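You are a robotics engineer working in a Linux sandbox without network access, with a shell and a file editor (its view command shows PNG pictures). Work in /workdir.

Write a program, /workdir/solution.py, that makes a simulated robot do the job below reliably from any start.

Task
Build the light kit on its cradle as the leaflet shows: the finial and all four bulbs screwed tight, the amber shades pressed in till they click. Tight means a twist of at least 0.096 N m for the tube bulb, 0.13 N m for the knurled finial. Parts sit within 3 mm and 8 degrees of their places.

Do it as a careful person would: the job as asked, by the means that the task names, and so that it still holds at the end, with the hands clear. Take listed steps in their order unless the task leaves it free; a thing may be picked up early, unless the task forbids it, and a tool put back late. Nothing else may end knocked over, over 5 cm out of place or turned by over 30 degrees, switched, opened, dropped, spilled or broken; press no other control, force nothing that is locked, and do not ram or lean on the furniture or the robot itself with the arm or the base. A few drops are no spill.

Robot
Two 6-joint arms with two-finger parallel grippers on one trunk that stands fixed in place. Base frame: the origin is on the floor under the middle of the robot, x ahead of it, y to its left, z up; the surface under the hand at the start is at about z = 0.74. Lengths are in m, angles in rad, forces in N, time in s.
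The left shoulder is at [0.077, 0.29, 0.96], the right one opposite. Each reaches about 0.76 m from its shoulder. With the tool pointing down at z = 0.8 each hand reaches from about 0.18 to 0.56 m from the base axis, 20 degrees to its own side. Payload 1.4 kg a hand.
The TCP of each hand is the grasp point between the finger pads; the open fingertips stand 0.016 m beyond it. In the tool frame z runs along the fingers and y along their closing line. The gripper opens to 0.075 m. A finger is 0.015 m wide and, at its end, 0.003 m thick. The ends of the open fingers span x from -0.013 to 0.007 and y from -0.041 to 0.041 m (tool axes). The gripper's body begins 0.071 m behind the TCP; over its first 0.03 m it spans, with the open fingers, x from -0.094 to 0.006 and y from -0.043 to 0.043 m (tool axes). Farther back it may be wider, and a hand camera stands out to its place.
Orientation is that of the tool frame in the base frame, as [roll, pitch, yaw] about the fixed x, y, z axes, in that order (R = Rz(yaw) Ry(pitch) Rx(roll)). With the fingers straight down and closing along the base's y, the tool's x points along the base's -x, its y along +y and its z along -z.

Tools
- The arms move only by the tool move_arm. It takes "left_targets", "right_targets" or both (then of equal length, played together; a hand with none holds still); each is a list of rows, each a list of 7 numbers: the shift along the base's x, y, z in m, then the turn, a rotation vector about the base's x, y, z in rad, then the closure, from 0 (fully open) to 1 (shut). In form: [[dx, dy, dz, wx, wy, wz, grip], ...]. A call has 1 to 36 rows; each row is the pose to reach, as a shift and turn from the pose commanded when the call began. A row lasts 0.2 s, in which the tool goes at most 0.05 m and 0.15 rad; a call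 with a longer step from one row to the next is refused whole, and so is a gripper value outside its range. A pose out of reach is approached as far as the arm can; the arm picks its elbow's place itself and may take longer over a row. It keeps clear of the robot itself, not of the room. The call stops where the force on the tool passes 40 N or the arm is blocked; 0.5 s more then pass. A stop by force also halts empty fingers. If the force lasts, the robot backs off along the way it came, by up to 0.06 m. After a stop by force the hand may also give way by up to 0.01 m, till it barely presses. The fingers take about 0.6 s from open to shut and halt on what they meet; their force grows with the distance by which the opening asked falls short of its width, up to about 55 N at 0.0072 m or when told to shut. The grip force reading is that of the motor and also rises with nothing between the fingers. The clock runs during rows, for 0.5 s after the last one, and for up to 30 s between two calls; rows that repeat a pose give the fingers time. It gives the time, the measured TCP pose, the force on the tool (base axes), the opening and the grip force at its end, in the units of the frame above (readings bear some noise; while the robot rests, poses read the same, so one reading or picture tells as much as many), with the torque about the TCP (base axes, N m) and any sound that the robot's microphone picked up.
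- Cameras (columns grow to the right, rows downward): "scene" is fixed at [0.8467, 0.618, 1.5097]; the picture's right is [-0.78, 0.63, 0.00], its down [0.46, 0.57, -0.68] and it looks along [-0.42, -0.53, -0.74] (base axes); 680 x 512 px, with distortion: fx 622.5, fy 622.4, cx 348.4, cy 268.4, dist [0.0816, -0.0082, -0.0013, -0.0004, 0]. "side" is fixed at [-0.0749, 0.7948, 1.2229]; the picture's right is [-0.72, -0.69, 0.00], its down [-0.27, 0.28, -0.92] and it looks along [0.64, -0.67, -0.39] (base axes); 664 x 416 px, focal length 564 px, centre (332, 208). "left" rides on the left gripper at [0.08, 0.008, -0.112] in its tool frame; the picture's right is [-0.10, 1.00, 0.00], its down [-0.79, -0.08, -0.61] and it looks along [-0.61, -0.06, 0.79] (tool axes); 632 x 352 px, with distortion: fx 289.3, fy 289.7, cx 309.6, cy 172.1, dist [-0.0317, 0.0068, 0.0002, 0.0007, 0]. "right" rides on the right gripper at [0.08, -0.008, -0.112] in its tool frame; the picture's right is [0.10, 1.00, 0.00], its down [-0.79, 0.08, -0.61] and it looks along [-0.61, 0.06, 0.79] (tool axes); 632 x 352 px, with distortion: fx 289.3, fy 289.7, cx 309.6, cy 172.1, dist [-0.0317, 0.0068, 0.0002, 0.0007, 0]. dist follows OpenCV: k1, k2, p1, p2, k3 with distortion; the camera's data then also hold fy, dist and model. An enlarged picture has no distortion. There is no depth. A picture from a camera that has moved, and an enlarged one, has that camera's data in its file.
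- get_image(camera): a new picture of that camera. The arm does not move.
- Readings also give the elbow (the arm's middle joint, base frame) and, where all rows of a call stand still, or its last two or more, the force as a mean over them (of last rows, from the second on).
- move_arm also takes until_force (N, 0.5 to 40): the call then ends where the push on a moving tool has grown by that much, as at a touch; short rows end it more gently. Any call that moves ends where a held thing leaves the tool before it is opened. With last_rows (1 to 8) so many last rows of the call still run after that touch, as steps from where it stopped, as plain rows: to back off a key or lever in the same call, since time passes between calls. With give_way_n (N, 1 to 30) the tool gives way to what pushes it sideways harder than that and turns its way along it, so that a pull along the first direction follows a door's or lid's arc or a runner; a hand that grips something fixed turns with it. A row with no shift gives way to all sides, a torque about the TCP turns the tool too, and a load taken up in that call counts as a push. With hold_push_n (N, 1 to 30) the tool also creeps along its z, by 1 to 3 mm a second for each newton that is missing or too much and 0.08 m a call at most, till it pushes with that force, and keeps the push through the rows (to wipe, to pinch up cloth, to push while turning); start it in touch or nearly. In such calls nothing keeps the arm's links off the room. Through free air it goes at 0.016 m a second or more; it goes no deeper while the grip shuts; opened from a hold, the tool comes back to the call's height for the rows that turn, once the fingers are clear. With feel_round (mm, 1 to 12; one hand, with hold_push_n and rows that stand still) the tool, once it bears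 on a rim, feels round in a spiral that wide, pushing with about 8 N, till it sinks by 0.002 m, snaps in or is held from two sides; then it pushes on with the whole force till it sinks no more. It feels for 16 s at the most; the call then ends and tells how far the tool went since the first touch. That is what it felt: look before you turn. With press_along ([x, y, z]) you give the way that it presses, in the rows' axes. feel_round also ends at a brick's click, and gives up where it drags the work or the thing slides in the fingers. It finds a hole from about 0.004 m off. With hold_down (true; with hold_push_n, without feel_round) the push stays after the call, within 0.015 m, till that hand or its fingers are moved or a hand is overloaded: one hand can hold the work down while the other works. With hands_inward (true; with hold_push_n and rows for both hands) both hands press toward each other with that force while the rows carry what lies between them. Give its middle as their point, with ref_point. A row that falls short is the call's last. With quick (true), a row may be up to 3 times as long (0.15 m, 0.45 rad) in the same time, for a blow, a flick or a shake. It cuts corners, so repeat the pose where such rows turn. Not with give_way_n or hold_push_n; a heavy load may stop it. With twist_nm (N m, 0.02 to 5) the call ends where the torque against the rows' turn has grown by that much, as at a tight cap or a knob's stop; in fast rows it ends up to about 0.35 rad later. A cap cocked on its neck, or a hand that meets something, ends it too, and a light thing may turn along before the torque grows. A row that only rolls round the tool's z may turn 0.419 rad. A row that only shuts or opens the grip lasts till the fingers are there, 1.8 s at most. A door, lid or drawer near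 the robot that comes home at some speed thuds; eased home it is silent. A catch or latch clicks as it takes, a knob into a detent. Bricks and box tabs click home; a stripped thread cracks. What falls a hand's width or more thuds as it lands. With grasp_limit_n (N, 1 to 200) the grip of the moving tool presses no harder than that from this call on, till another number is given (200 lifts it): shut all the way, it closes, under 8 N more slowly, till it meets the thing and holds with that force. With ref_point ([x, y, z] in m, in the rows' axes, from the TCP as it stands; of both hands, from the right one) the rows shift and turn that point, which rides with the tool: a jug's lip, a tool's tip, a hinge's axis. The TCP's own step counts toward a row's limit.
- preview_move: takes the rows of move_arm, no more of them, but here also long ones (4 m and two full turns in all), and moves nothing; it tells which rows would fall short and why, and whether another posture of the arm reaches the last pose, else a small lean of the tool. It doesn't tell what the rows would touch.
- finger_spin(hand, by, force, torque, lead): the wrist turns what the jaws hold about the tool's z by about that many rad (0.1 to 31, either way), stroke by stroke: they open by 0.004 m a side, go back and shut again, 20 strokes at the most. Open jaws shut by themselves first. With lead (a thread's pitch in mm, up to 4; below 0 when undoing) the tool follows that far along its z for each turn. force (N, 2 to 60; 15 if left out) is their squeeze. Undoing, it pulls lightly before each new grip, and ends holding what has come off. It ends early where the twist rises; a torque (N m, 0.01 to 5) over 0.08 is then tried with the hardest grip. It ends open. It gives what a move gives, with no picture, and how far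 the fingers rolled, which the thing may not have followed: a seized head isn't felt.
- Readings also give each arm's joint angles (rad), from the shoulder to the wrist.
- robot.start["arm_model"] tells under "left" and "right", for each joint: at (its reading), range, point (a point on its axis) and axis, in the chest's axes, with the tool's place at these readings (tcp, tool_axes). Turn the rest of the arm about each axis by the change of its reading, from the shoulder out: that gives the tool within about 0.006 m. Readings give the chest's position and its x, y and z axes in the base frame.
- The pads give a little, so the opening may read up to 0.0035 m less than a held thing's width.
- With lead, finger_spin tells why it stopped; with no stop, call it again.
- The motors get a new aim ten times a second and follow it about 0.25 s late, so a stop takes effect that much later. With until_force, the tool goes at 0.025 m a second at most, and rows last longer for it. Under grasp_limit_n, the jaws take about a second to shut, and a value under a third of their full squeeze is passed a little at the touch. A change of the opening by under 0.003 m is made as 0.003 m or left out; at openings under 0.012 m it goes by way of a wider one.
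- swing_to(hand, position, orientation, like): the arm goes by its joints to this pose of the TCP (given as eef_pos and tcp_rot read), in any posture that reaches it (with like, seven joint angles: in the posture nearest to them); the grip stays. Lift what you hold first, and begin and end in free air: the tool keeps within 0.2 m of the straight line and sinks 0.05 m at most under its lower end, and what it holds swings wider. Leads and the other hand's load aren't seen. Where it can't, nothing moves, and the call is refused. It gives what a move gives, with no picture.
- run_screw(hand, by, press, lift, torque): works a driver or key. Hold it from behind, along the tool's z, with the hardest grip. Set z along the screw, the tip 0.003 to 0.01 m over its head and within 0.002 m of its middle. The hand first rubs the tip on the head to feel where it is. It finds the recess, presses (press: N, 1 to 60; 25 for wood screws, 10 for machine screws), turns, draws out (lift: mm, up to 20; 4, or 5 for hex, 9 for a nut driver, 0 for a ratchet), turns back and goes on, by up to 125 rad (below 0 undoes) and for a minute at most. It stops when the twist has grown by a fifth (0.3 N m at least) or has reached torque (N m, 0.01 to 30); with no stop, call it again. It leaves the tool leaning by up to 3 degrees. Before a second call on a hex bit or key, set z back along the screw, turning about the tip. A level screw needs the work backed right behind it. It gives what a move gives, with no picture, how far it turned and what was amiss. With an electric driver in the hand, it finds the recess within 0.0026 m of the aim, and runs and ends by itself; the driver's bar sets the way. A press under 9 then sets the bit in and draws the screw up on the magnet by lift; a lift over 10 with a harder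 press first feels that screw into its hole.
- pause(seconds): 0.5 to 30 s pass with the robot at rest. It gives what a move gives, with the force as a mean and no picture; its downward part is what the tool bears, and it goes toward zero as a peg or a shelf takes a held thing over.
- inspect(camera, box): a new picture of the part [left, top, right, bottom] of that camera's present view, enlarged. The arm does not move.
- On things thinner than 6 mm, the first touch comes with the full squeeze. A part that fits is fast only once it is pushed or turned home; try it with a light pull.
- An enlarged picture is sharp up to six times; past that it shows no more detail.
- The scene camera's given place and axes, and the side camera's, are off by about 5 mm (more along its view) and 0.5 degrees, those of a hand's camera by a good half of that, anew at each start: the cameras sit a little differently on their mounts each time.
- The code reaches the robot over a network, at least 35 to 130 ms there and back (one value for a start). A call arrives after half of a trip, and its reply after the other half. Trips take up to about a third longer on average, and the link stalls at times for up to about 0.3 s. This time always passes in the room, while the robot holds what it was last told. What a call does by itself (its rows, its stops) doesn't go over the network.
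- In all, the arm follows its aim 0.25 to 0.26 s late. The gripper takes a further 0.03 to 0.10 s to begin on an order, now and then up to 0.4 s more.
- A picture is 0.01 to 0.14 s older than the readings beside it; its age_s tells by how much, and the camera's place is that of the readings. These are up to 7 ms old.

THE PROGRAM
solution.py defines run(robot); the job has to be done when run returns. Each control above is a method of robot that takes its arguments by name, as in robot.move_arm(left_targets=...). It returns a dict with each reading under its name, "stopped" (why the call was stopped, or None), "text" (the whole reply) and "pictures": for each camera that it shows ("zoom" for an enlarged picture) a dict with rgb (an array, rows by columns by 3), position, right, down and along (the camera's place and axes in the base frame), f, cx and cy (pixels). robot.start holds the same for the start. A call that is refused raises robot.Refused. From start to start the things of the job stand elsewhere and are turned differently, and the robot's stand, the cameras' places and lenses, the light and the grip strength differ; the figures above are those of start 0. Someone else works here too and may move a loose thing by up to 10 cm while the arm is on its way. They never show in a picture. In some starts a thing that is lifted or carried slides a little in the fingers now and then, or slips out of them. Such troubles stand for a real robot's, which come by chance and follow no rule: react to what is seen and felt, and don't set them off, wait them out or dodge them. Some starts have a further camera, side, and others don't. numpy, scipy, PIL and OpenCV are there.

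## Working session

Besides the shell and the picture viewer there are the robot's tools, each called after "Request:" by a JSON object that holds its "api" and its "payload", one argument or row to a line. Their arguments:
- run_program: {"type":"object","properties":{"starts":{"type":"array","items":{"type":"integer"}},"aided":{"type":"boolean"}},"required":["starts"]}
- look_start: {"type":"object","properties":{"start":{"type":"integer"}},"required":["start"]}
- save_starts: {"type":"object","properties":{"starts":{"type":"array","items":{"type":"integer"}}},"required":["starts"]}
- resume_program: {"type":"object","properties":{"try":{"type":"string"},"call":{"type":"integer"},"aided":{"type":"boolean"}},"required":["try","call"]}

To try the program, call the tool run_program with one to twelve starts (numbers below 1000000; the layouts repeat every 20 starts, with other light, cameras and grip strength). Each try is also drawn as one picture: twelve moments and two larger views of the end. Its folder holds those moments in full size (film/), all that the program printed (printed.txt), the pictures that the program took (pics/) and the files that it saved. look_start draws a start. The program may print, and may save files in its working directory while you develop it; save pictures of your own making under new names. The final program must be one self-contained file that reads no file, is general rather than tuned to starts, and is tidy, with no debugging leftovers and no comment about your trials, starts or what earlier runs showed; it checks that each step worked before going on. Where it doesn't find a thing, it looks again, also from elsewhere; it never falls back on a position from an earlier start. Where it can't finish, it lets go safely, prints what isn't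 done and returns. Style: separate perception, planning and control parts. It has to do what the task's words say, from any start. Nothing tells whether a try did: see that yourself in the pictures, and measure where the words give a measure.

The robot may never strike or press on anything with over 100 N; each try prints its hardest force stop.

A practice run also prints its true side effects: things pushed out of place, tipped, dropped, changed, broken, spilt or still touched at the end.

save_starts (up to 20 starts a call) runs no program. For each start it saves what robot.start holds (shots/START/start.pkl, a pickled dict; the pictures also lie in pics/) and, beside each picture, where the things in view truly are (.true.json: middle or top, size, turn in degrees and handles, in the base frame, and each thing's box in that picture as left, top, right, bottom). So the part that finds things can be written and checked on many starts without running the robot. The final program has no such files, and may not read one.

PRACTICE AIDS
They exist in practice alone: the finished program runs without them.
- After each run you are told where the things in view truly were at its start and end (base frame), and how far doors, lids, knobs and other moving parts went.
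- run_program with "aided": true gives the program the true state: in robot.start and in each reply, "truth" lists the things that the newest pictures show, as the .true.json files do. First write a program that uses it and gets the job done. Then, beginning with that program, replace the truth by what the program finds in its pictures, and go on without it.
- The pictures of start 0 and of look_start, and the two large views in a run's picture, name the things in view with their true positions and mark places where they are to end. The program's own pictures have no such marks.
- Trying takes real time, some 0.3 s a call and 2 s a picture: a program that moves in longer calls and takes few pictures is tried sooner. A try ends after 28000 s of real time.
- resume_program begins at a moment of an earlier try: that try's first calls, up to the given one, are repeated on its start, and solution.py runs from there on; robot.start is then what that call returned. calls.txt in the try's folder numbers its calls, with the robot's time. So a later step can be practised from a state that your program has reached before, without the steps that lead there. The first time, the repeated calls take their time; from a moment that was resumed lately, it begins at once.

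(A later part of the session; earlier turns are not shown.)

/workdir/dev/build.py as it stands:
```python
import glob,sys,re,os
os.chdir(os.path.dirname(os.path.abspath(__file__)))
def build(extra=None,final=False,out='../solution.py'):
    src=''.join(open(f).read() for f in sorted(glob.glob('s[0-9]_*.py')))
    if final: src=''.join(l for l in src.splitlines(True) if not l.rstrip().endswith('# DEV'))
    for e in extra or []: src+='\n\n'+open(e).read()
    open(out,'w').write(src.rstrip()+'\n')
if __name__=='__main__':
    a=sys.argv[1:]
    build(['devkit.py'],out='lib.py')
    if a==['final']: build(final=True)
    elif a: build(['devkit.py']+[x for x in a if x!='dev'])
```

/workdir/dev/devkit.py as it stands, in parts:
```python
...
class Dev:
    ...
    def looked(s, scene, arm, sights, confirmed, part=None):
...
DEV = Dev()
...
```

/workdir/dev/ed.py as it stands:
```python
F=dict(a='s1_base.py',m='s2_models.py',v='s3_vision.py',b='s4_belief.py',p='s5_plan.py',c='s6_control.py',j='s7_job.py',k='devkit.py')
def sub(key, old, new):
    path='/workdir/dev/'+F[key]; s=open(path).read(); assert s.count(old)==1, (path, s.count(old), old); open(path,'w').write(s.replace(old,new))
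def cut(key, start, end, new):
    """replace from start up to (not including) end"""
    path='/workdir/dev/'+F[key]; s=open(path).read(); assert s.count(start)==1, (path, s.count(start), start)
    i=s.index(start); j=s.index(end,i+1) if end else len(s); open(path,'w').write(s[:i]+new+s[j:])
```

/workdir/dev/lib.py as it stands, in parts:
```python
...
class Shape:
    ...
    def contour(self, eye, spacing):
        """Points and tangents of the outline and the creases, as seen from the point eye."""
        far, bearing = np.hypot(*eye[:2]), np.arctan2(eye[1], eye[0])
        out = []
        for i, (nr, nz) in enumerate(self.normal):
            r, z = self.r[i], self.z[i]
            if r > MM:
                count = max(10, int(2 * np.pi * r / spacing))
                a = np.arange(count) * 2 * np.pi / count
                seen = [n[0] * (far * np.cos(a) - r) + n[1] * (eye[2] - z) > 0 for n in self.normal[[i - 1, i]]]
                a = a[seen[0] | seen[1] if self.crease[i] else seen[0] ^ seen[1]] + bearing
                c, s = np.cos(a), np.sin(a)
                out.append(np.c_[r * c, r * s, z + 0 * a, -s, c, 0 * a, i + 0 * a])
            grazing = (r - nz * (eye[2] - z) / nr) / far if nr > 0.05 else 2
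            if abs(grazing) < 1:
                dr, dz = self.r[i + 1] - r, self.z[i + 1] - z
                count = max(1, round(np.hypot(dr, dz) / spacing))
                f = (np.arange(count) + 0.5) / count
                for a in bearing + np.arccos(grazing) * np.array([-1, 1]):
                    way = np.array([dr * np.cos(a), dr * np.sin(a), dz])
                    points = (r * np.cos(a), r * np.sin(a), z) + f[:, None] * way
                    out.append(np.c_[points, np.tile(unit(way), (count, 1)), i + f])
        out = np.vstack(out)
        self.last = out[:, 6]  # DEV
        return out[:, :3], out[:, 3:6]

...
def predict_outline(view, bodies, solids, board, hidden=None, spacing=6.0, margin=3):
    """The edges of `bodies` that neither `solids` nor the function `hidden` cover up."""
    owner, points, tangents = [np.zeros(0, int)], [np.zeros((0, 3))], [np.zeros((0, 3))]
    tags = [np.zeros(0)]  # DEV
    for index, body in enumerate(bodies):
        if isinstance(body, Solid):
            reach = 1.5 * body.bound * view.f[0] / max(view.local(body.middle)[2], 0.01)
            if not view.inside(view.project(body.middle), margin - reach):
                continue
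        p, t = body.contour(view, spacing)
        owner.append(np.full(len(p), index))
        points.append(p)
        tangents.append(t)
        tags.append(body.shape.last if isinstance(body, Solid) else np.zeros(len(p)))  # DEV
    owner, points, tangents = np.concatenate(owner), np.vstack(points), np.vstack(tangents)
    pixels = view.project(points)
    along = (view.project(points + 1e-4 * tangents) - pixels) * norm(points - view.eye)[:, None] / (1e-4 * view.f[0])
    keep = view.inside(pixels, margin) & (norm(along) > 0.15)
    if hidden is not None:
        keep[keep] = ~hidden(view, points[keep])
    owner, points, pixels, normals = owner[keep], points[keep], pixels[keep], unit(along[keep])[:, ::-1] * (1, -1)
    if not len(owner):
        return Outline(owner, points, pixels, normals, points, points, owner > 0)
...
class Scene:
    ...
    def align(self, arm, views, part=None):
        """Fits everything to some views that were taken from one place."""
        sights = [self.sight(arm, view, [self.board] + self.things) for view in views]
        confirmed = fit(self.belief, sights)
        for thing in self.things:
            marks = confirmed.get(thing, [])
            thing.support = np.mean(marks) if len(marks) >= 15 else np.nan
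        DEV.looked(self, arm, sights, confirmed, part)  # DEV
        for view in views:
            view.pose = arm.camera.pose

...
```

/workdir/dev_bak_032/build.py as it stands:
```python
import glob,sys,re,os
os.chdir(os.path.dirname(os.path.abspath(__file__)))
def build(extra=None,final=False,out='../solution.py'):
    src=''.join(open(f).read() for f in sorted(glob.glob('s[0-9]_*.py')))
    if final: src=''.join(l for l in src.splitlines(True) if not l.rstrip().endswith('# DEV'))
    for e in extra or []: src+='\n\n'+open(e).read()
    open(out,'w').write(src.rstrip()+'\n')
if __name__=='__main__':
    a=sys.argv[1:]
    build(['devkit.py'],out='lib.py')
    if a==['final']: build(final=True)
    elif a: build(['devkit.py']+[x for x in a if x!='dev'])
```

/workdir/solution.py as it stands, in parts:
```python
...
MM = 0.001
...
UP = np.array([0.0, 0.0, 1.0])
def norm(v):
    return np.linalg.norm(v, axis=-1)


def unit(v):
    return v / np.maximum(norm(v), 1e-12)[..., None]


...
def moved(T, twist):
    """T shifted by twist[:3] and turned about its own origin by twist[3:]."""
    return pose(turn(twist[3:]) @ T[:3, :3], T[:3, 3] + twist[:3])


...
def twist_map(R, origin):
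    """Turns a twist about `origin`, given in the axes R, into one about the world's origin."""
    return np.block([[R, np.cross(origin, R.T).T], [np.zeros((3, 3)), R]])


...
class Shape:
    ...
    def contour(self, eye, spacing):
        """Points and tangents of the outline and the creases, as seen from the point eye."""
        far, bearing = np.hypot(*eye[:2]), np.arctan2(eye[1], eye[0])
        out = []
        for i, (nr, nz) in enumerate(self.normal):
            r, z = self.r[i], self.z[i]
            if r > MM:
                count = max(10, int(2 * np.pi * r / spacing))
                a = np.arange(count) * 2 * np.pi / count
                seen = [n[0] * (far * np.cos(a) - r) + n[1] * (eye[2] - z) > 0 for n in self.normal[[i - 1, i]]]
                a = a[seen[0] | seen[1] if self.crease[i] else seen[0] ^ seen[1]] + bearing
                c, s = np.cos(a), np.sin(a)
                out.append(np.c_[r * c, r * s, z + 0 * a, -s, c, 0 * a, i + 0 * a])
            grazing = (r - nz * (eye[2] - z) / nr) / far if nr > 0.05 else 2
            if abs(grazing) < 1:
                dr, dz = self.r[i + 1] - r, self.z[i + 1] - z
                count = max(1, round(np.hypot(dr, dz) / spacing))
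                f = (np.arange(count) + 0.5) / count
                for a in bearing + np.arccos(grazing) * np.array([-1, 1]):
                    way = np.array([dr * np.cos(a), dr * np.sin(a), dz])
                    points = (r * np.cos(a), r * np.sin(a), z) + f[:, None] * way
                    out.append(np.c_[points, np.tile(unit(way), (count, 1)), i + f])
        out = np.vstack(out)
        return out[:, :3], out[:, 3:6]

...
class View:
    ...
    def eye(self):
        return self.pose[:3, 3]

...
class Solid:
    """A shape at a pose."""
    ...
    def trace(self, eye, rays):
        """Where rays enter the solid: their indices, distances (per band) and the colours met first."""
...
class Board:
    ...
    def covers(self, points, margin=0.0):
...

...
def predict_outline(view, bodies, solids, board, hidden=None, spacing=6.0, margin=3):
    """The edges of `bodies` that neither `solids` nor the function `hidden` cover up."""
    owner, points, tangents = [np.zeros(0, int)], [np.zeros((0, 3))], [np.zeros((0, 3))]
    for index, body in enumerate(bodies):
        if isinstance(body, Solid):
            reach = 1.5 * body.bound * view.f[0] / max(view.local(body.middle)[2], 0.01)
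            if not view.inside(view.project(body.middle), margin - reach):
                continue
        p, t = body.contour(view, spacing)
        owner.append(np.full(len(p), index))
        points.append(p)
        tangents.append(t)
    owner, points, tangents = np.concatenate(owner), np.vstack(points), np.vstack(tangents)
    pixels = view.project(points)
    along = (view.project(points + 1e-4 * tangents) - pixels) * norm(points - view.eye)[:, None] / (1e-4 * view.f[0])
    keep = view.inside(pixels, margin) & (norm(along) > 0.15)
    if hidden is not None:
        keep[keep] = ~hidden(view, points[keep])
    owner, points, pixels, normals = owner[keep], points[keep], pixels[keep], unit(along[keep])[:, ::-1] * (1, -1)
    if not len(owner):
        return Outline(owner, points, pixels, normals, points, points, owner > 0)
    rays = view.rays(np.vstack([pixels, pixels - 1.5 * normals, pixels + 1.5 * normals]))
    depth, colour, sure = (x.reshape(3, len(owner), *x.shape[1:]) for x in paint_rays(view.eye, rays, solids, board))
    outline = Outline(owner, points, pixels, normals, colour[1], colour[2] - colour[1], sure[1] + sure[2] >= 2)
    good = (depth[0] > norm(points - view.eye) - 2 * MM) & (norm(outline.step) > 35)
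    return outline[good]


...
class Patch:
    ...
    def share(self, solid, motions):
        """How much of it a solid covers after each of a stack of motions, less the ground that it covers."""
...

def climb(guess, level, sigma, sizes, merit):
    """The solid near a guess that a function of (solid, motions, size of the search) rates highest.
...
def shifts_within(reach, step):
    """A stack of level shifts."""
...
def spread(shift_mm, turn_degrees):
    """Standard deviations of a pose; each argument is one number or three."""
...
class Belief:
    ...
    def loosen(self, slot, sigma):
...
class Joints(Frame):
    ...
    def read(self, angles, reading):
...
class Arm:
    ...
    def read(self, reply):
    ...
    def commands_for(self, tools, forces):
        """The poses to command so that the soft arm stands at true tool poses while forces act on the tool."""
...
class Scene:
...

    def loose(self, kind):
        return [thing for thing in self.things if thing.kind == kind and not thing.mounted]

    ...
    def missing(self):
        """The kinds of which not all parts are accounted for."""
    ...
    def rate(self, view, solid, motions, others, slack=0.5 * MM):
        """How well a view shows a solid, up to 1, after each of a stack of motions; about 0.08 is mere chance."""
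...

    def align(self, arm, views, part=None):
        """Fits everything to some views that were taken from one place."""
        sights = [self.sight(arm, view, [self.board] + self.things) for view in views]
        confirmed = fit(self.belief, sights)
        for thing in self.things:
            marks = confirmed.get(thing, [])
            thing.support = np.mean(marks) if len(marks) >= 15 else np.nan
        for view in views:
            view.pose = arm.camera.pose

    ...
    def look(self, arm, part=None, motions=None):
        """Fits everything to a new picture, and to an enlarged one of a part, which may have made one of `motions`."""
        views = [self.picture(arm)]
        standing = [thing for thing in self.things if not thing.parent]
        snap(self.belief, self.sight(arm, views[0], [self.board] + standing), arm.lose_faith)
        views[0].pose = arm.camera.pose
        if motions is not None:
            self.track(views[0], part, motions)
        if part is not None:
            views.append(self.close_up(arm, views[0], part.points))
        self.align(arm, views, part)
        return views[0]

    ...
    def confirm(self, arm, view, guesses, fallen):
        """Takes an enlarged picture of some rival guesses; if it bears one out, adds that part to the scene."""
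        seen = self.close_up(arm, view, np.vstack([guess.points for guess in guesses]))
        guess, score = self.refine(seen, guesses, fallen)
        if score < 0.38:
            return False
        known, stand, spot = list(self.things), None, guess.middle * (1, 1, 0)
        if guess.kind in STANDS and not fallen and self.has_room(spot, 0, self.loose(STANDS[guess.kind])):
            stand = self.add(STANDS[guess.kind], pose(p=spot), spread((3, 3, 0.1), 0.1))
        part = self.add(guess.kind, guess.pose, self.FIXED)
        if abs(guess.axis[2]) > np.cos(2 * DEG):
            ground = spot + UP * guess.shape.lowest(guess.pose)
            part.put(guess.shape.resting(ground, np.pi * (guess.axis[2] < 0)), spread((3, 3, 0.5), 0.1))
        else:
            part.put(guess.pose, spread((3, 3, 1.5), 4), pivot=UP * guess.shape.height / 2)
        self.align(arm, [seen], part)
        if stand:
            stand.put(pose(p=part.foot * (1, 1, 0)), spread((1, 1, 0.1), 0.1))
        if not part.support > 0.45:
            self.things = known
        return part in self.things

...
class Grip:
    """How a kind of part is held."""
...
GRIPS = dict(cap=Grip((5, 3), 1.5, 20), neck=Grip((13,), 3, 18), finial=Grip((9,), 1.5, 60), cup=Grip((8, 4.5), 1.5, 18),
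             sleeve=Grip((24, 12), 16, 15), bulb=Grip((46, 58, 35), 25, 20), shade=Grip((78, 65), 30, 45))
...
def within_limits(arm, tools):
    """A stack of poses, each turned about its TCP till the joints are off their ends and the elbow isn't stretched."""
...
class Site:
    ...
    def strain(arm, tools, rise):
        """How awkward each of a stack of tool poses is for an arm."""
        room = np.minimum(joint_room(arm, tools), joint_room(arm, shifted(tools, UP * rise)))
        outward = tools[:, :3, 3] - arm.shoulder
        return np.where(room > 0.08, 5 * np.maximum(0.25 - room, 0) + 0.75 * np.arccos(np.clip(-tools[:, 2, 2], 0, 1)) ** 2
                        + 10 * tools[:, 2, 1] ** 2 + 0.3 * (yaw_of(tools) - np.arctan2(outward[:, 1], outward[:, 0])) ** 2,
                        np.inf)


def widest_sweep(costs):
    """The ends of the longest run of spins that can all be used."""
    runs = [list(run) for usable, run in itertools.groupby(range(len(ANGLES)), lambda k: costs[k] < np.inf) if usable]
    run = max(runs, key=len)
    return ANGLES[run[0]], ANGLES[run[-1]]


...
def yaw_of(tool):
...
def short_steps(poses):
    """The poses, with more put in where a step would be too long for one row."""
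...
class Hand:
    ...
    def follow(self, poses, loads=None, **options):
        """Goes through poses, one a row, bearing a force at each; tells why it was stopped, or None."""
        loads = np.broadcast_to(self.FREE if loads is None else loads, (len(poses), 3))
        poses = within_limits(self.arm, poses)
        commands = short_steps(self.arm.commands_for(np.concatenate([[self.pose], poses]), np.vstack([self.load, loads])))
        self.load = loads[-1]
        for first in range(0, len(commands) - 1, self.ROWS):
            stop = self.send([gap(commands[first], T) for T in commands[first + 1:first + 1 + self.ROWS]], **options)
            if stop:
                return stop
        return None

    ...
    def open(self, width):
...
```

```bash
cd /workdir/dev && PYTHONPATH=. python3 - <<'E'
from ed import *
sub('m',"-s, c, 0 * a, i + 0 * a])","-s, c, 0 * a])")
sub('m',"np.tile(unit(way), (count, 1)), i + f])","np.tile(unit(way), (count, 1))])")
sub('m',"        self.last = out[:, 6]  # DEV\n        return out[:, :3], out[:, 3:6]","        return out[:, :3], out[:, 3:]")
sub('v',"    tags = [np.zeros(0)]  # DEV\n","")
sub('v',"        tags.append(body.shape.last if isinstance(body, Solid) else np.zeros(len(p)))  # DEV\n","")
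sub('v',"""    good = (depth[0] > norm(points - view.eye) - 2 * MM) & (norm(outline.step) > 35)
    predict_outline.tags = np.concatenate(tags)[keep][good]  # DEV
    return outline[good]""","""    return outline[(depth[0] > norm(points - view.eye) - 2 * MM) & (norm(outline.step) > 35)]""")
sub('b',"def align(self, arm, views, part=None):","def align(self, arm, views):")
sub('b',"DEV.looked(self, arm, sights, confirmed, part)","DEV.looked(self, arm, sights, confirmed)")
sub('b',"self.align(arm, views, part)","self.align(arm, views)")
sub('b',"self.align(arm, [seen], part)","self.align(arm, [seen])")
E
python3 build.py final; awk 'length>120 {print NR": "$0}' ../solution.py; grep -n "part" devkit.py | grep "looks\|cam=" | cut -c200-400
```

```text
214:     stud=Shape((0, 52, "brass"), (3.9, 52, "brass"), (3.9, 95.8, "brass"), (1.7, 97.5, "brass"), (0, 97.5, None), rounded=True),
295:         bend = np.arccos(np.clip((norm(span) ** 2 - upper @ upper - fore @ fore) / (2 * norm(upper) * norm(fore)), -1, 1))
329:         x, y = np.clip(p[..., 0] / np.maximum(p[..., 2], 1e-6), -2, 2), np.clip(p[..., 1] / np.maximum(p[..., 2], 1e-6), -2, 2)
460:             depth[index], colour[index], sure[index] = t[front].min(1, initial=np.inf), paint[front], not solid.shape.shiny
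629:         return np.array([self.gain[Solid(solid.kind, at).trace(self.eye, self.rays)[0]].sum() for at in motions @ solid.pose])
665:     merit = np.where(outline.known, (2 * signed - size) * np.where(2 * signed > size, alike, 1), 0.5 * size) / (size + 20)
991:         misfit = twist_map(np.eye(3), middle) @ np.c_[np.diag(spread(0.12, 0.2)), np.r_[0.003 * (middle - view.eye), 0, 0, 0]]
1244:             solid = climb(solid, level, spread(4, 12), (1, 0.8, 0.6, 0.4), lambda s, motions, _: patch.share(s, motions))
1276:         """Adds the missing parts that the camera sees: on the ground, where they may have `fallen`, or as some hints."""
1280:             if hint.kind in self.missing() and self.rate(view, hint, shifts_within(2 * MM, MM), self.things).max() > 0.14:
1313: GRIPS = dict(cap=Grip((5, 3), 1.5, 20), neck=Grip((13,), 3, 18), finial=Grip((9,), 1.5, 60), cup=Grip((8, 4.5), 1.5, 18),
1340:     """The places in the order in which they are filled; far sockets first, since the hand reaches over the near ones."""
1369:         rests = ((-UP, self.height - GRIPS[self.kind].floor * MM, 0.45), (UP, shape.height - self.height - 1.5 * MM, 0.6),
1504:         return np.where(room > 0.08, 5 * np.maximum(0.25 - room, 0) + 0.75 * np.arccos(np.clip(-tools[:, 2, 2], 0, 1)) ** 2
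1505:                         + 10 * tools[:, 2, 1] ** 2 + 0.3 * (yaw_of(tools) - np.arctan2(outward[:, 1], outward[:, 0])) ** 2,
1642:     gains *= (free[0] < wanted) & (free > np.minimum(free[0], 0) - MM).all(0) & scene.board.covers(part.middle + ways, -0.03)
1728:     return np.array([moved(route[k], steps[k] * (t - clock[k]) / (clock[k + 1] - clock[k])) for k, t in zip(index, times)])
1804:         commands = short_steps(self.arm.commands_for(np.concatenate([[self.pose], poses]), np.vstack([self.load, loads])))
2217:                 self.scene.belief.loosen(self.scene.base.slot, spread((1, 1, 0), (0, 0, 0.2)))  # the board may have slid
in scene.things], hands=[(a.tool.pose, a.opening) for a in scene.arms.values()], part=scene.things.index(part) if part in scene.things else None), f)
```

```bash
cd /workdir/dev && PYTHONPATH=. python3 - <<'E'
from ed import *
sub('m','''(1.7, 97.5, "brass"), (0, 97.5, None), rounded=True),''','''(1.7, 97.5, "brass"), (0, 97.5, None),
               rounded=True),''')
sub('m','''        bend = np.arccos(np.clip((norm(span) ** 2 - upper @ upper - fore @ fore) / (2 * norm(upper) * norm(fore)), -1, 1))
''','''        cosine = (norm(span) ** 2 - upper @ upper - fore @ fore) / (2 * norm(upper) * norm(fore))
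        bend = np.arccos(np.clip(cosine, -1, 1))
''')
sub('v','''        x, y = np.clip(p[..., 0] / np.maximum(p[..., 2], 1e-6), -2, 2), np.clip(p[..., 1] / np.maximum(p[..., 2], 1e-6), -2, 2)
''','''        x, y = (np.clip(p[..., k] / np.maximum(p[..., 2], 1e-6), -2, 2) for k in (0, 1))
''')
sub('v','''            depth[index], colour[index], sure[index] = t[front].min(1, initial=np.inf), paint[front], not solid.shape.shiny
''','''            depth[index], colour[index] = t[front].min(1, initial=np.inf), paint[front]
            sure[index] = not solid.shape.shiny
''')
sub('v','''        return np.array([self.gain[Solid(solid.kind, at).trace(self.eye, self.rays)[0]].sum() for at in motions @ solid.pose])
''','''        return np.array([self.gain[Solid(solid.kind, at).trace(self.eye, self.rays)[0]].sum()
                         for at in motions @ solid.pose])
''')
sub('v','''    merit = np.where(outline.known, (2 * signed - size) * np.where(2 * signed > size, alike, 1), 0.5 * size) / (size + 20)
''','''    agreement = (2 * signed - size) * np.where(2 * signed > size, alike, 1)
    merit = np.where(outline.known, agreement, 0.5 * size) / (size + 20)
''')
sub('b','''        misfit = twist_map(np.eye(3), middle) @ np.c_[np.diag(spread(0.12, 0.2)), np.r_[0.003 * (middle - view.eye), 0, 0, 0]]
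''','''        off_scale = np.r_[0.003 * (middle - view.eye), 0, 0, 0]
        misfit = twist_map(np.eye(3), middle) @ np.c_[np.diag(spread(0.12, 0.2)), off_scale]
''')
sub('b','''            solid = climb(solid, level, spread(4, 12), (1, 0.8, 0.6, 0.4), lambda s, motions, _: patch.share(s, motions))
''','''            solid = climb(solid, level, spread(4, 12), (1, 0.8, 0.6, 0.4),
                          lambda s, motions, _: patch.share(s, motions))
''')
sub('b','''"""Adds the missing parts that the camera sees: on the ground, where they may have `fallen`, or as some hints."""''',
'''"""Adds the missing parts that the camera sees on the ground, where they may have `fallen`, or as hinted."""''')
sub('b','''            if hint.kind in self.missing() and self.rate(view, hint, shifts_within(2 * MM, MM), self.things).max() > 0.14:
''','''            if hint.kind in self.missing() and \\
                    self.rate(view, hint, shifts_within(2 * MM, MM), self.things).max() > 0.14:
''')
sub('p','''GRIPS = dict(cap=Grip((5, 3), 1.5, 20), neck=Grip((13,), 3, 18), finial=Grip((9,), 1.5, 60), cup=Grip((8, 4.5), 1.5, 18),
             sleeve=Grip((24, 12), 16, 15), bulb=Grip((46, 58, 35), 25, 20), shade=Grip((78, 65), 30, 45))''',
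'''GRIPS = dict(cap=Grip((5, 3), 1.5, 20), neck=Grip((13,), 3, 18), finial=Grip((9,), 1.5, 60),
             cup=Grip((8, 4.5), 1.5, 18), sleeve=Grip((24, 12), 16, 15), bulb=Grip((46, 58, 35), 25, 20),
             shade=Grip((78, 65), 30, 45))''')
sub('p','''"""The places in the order in which they are filled; far sockets first, since the hand reaches over the near ones."""''',
'''"""The places in the order in which they are filled; far sockets first, as the hand reaches over the near ones."""''')
sub('p','''        rests = ((-UP, self.height - GRIPS[self.kind].floor * MM, 0.45), (UP, shape.height - self.height - 1.5 * MM, 0.6),
''','''        rests = ((-UP, self.height - GRIPS[self.kind].floor * MM, 0.45),
                 (UP, shape.height - self.height - 1.5 * MM, 0.6),
''')
cut('p','''        outward = tools[:, :3, 3] - arm.shoulder
''','''

def widest_sweep''','''        outward = tools[:, :3, 3] - arm.shoulder
        lean = np.arccos(np.clip(-tools[:, 2, 2], 0, 1))
        askew = yaw_of(tools) - np.arctan2(outward[:, 1], outward[:, 0])
        costs = 5 * np.maximum(0.25 - room, 0) + 0.75 * lean ** 2 + 10 * tools[:, 2, 1] ** 2 + 0.3 * askew ** 2
        return np.where(room > 0.08, costs, np.inf)
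''')
sub('p','''    gains *= (free[0] < wanted) & (free > np.minimum(free[0], 0) - MM).all(0) & scene.board.covers(part.middle + ways, -0.03)
''','''    gains *= (free[0] < wanted) & (free > np.minimum(free[0], 0) - MM).all(0)
    gains *= scene.board.covers(part.middle + ways, -0.03)
''')
sub('p','''    return np.array([moved(route[k], steps[k] * (t - clock[k]) / (clock[k + 1] - clock[k])) for k, t in zip(index, times)])
''','''    shares = (times - clock[index]) / np.diff(clock)[index]
    return np.array([moved(route[k], steps[k] * share) for k, share in zip(index, shares)])
''')
sub('c','''        poses = within_limits(self.arm, poses)
        commands = short_steps(self.arm.commands_for(np.concatenate([[self.pose], poses]), np.vstack([self.load, loads])))
''','''        poses = np.concatenate([[self.pose], within_limits(self.arm, poses)])
        commands = short_steps(self.arm.commands_for(poses, np.vstack([self.load, loads])))
''')
sub('j','''                self.scene.belief.loosen(self.scene.base.slot, spread((1, 1, 0), (0, 0, 0.2)))  # the board may have slid
''','''                self.scene.doubt_board()
''')
sub('b','''    def loose(self, kind):
''','''    def doubt_board(self):
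        """Allows for the board having slid a little."""
        self.belief.loosen(self.base.slot, spread((1, 1, 0), (0, 0, 0.2)))

    def loose(self, kind):
''')
E
python3 build.py final; awk 'length>120 {print NR": "$0}' ../solution.py; python3 dry.py 0 2>&1 | tail -4 | cut -c1-160; python3 build.py dev cfg_drop2.py; python3 -c "import ast;ast.parse(open('../solution.py').read())"
```

```text
far right shade left [-25. 270.] c1.15 h78 l50 b0 10/50 -20/50 [-55. -20.] 0.5s | work 0.93 h78 l45 b0 -20/45 -20/45 [-70. -20.]
far left shade left [ 70. 270.] c0.94 h78 l45 b0 10/45 -20/45 [-50. -20.] 0.5s | work 0.59 h78 l35 b0 -20/35 -20/35 [-65. -15.]
near right shade left [ 70. 175.] c0.41 h78 l30 b0 5/30 -30/30 [-95.  40.] 0.5s | work 0.10 h78 l15 b0 -30/15 -30/15 [-140.   80.]
near left shade left [-25. 175.] c0.10 h78 l15 b0 5/15 -10/15 [-75.  60.] 0.4s | work 0.01 h78 l5 b0 -10/5 -10/5 [-125.  105.]
```

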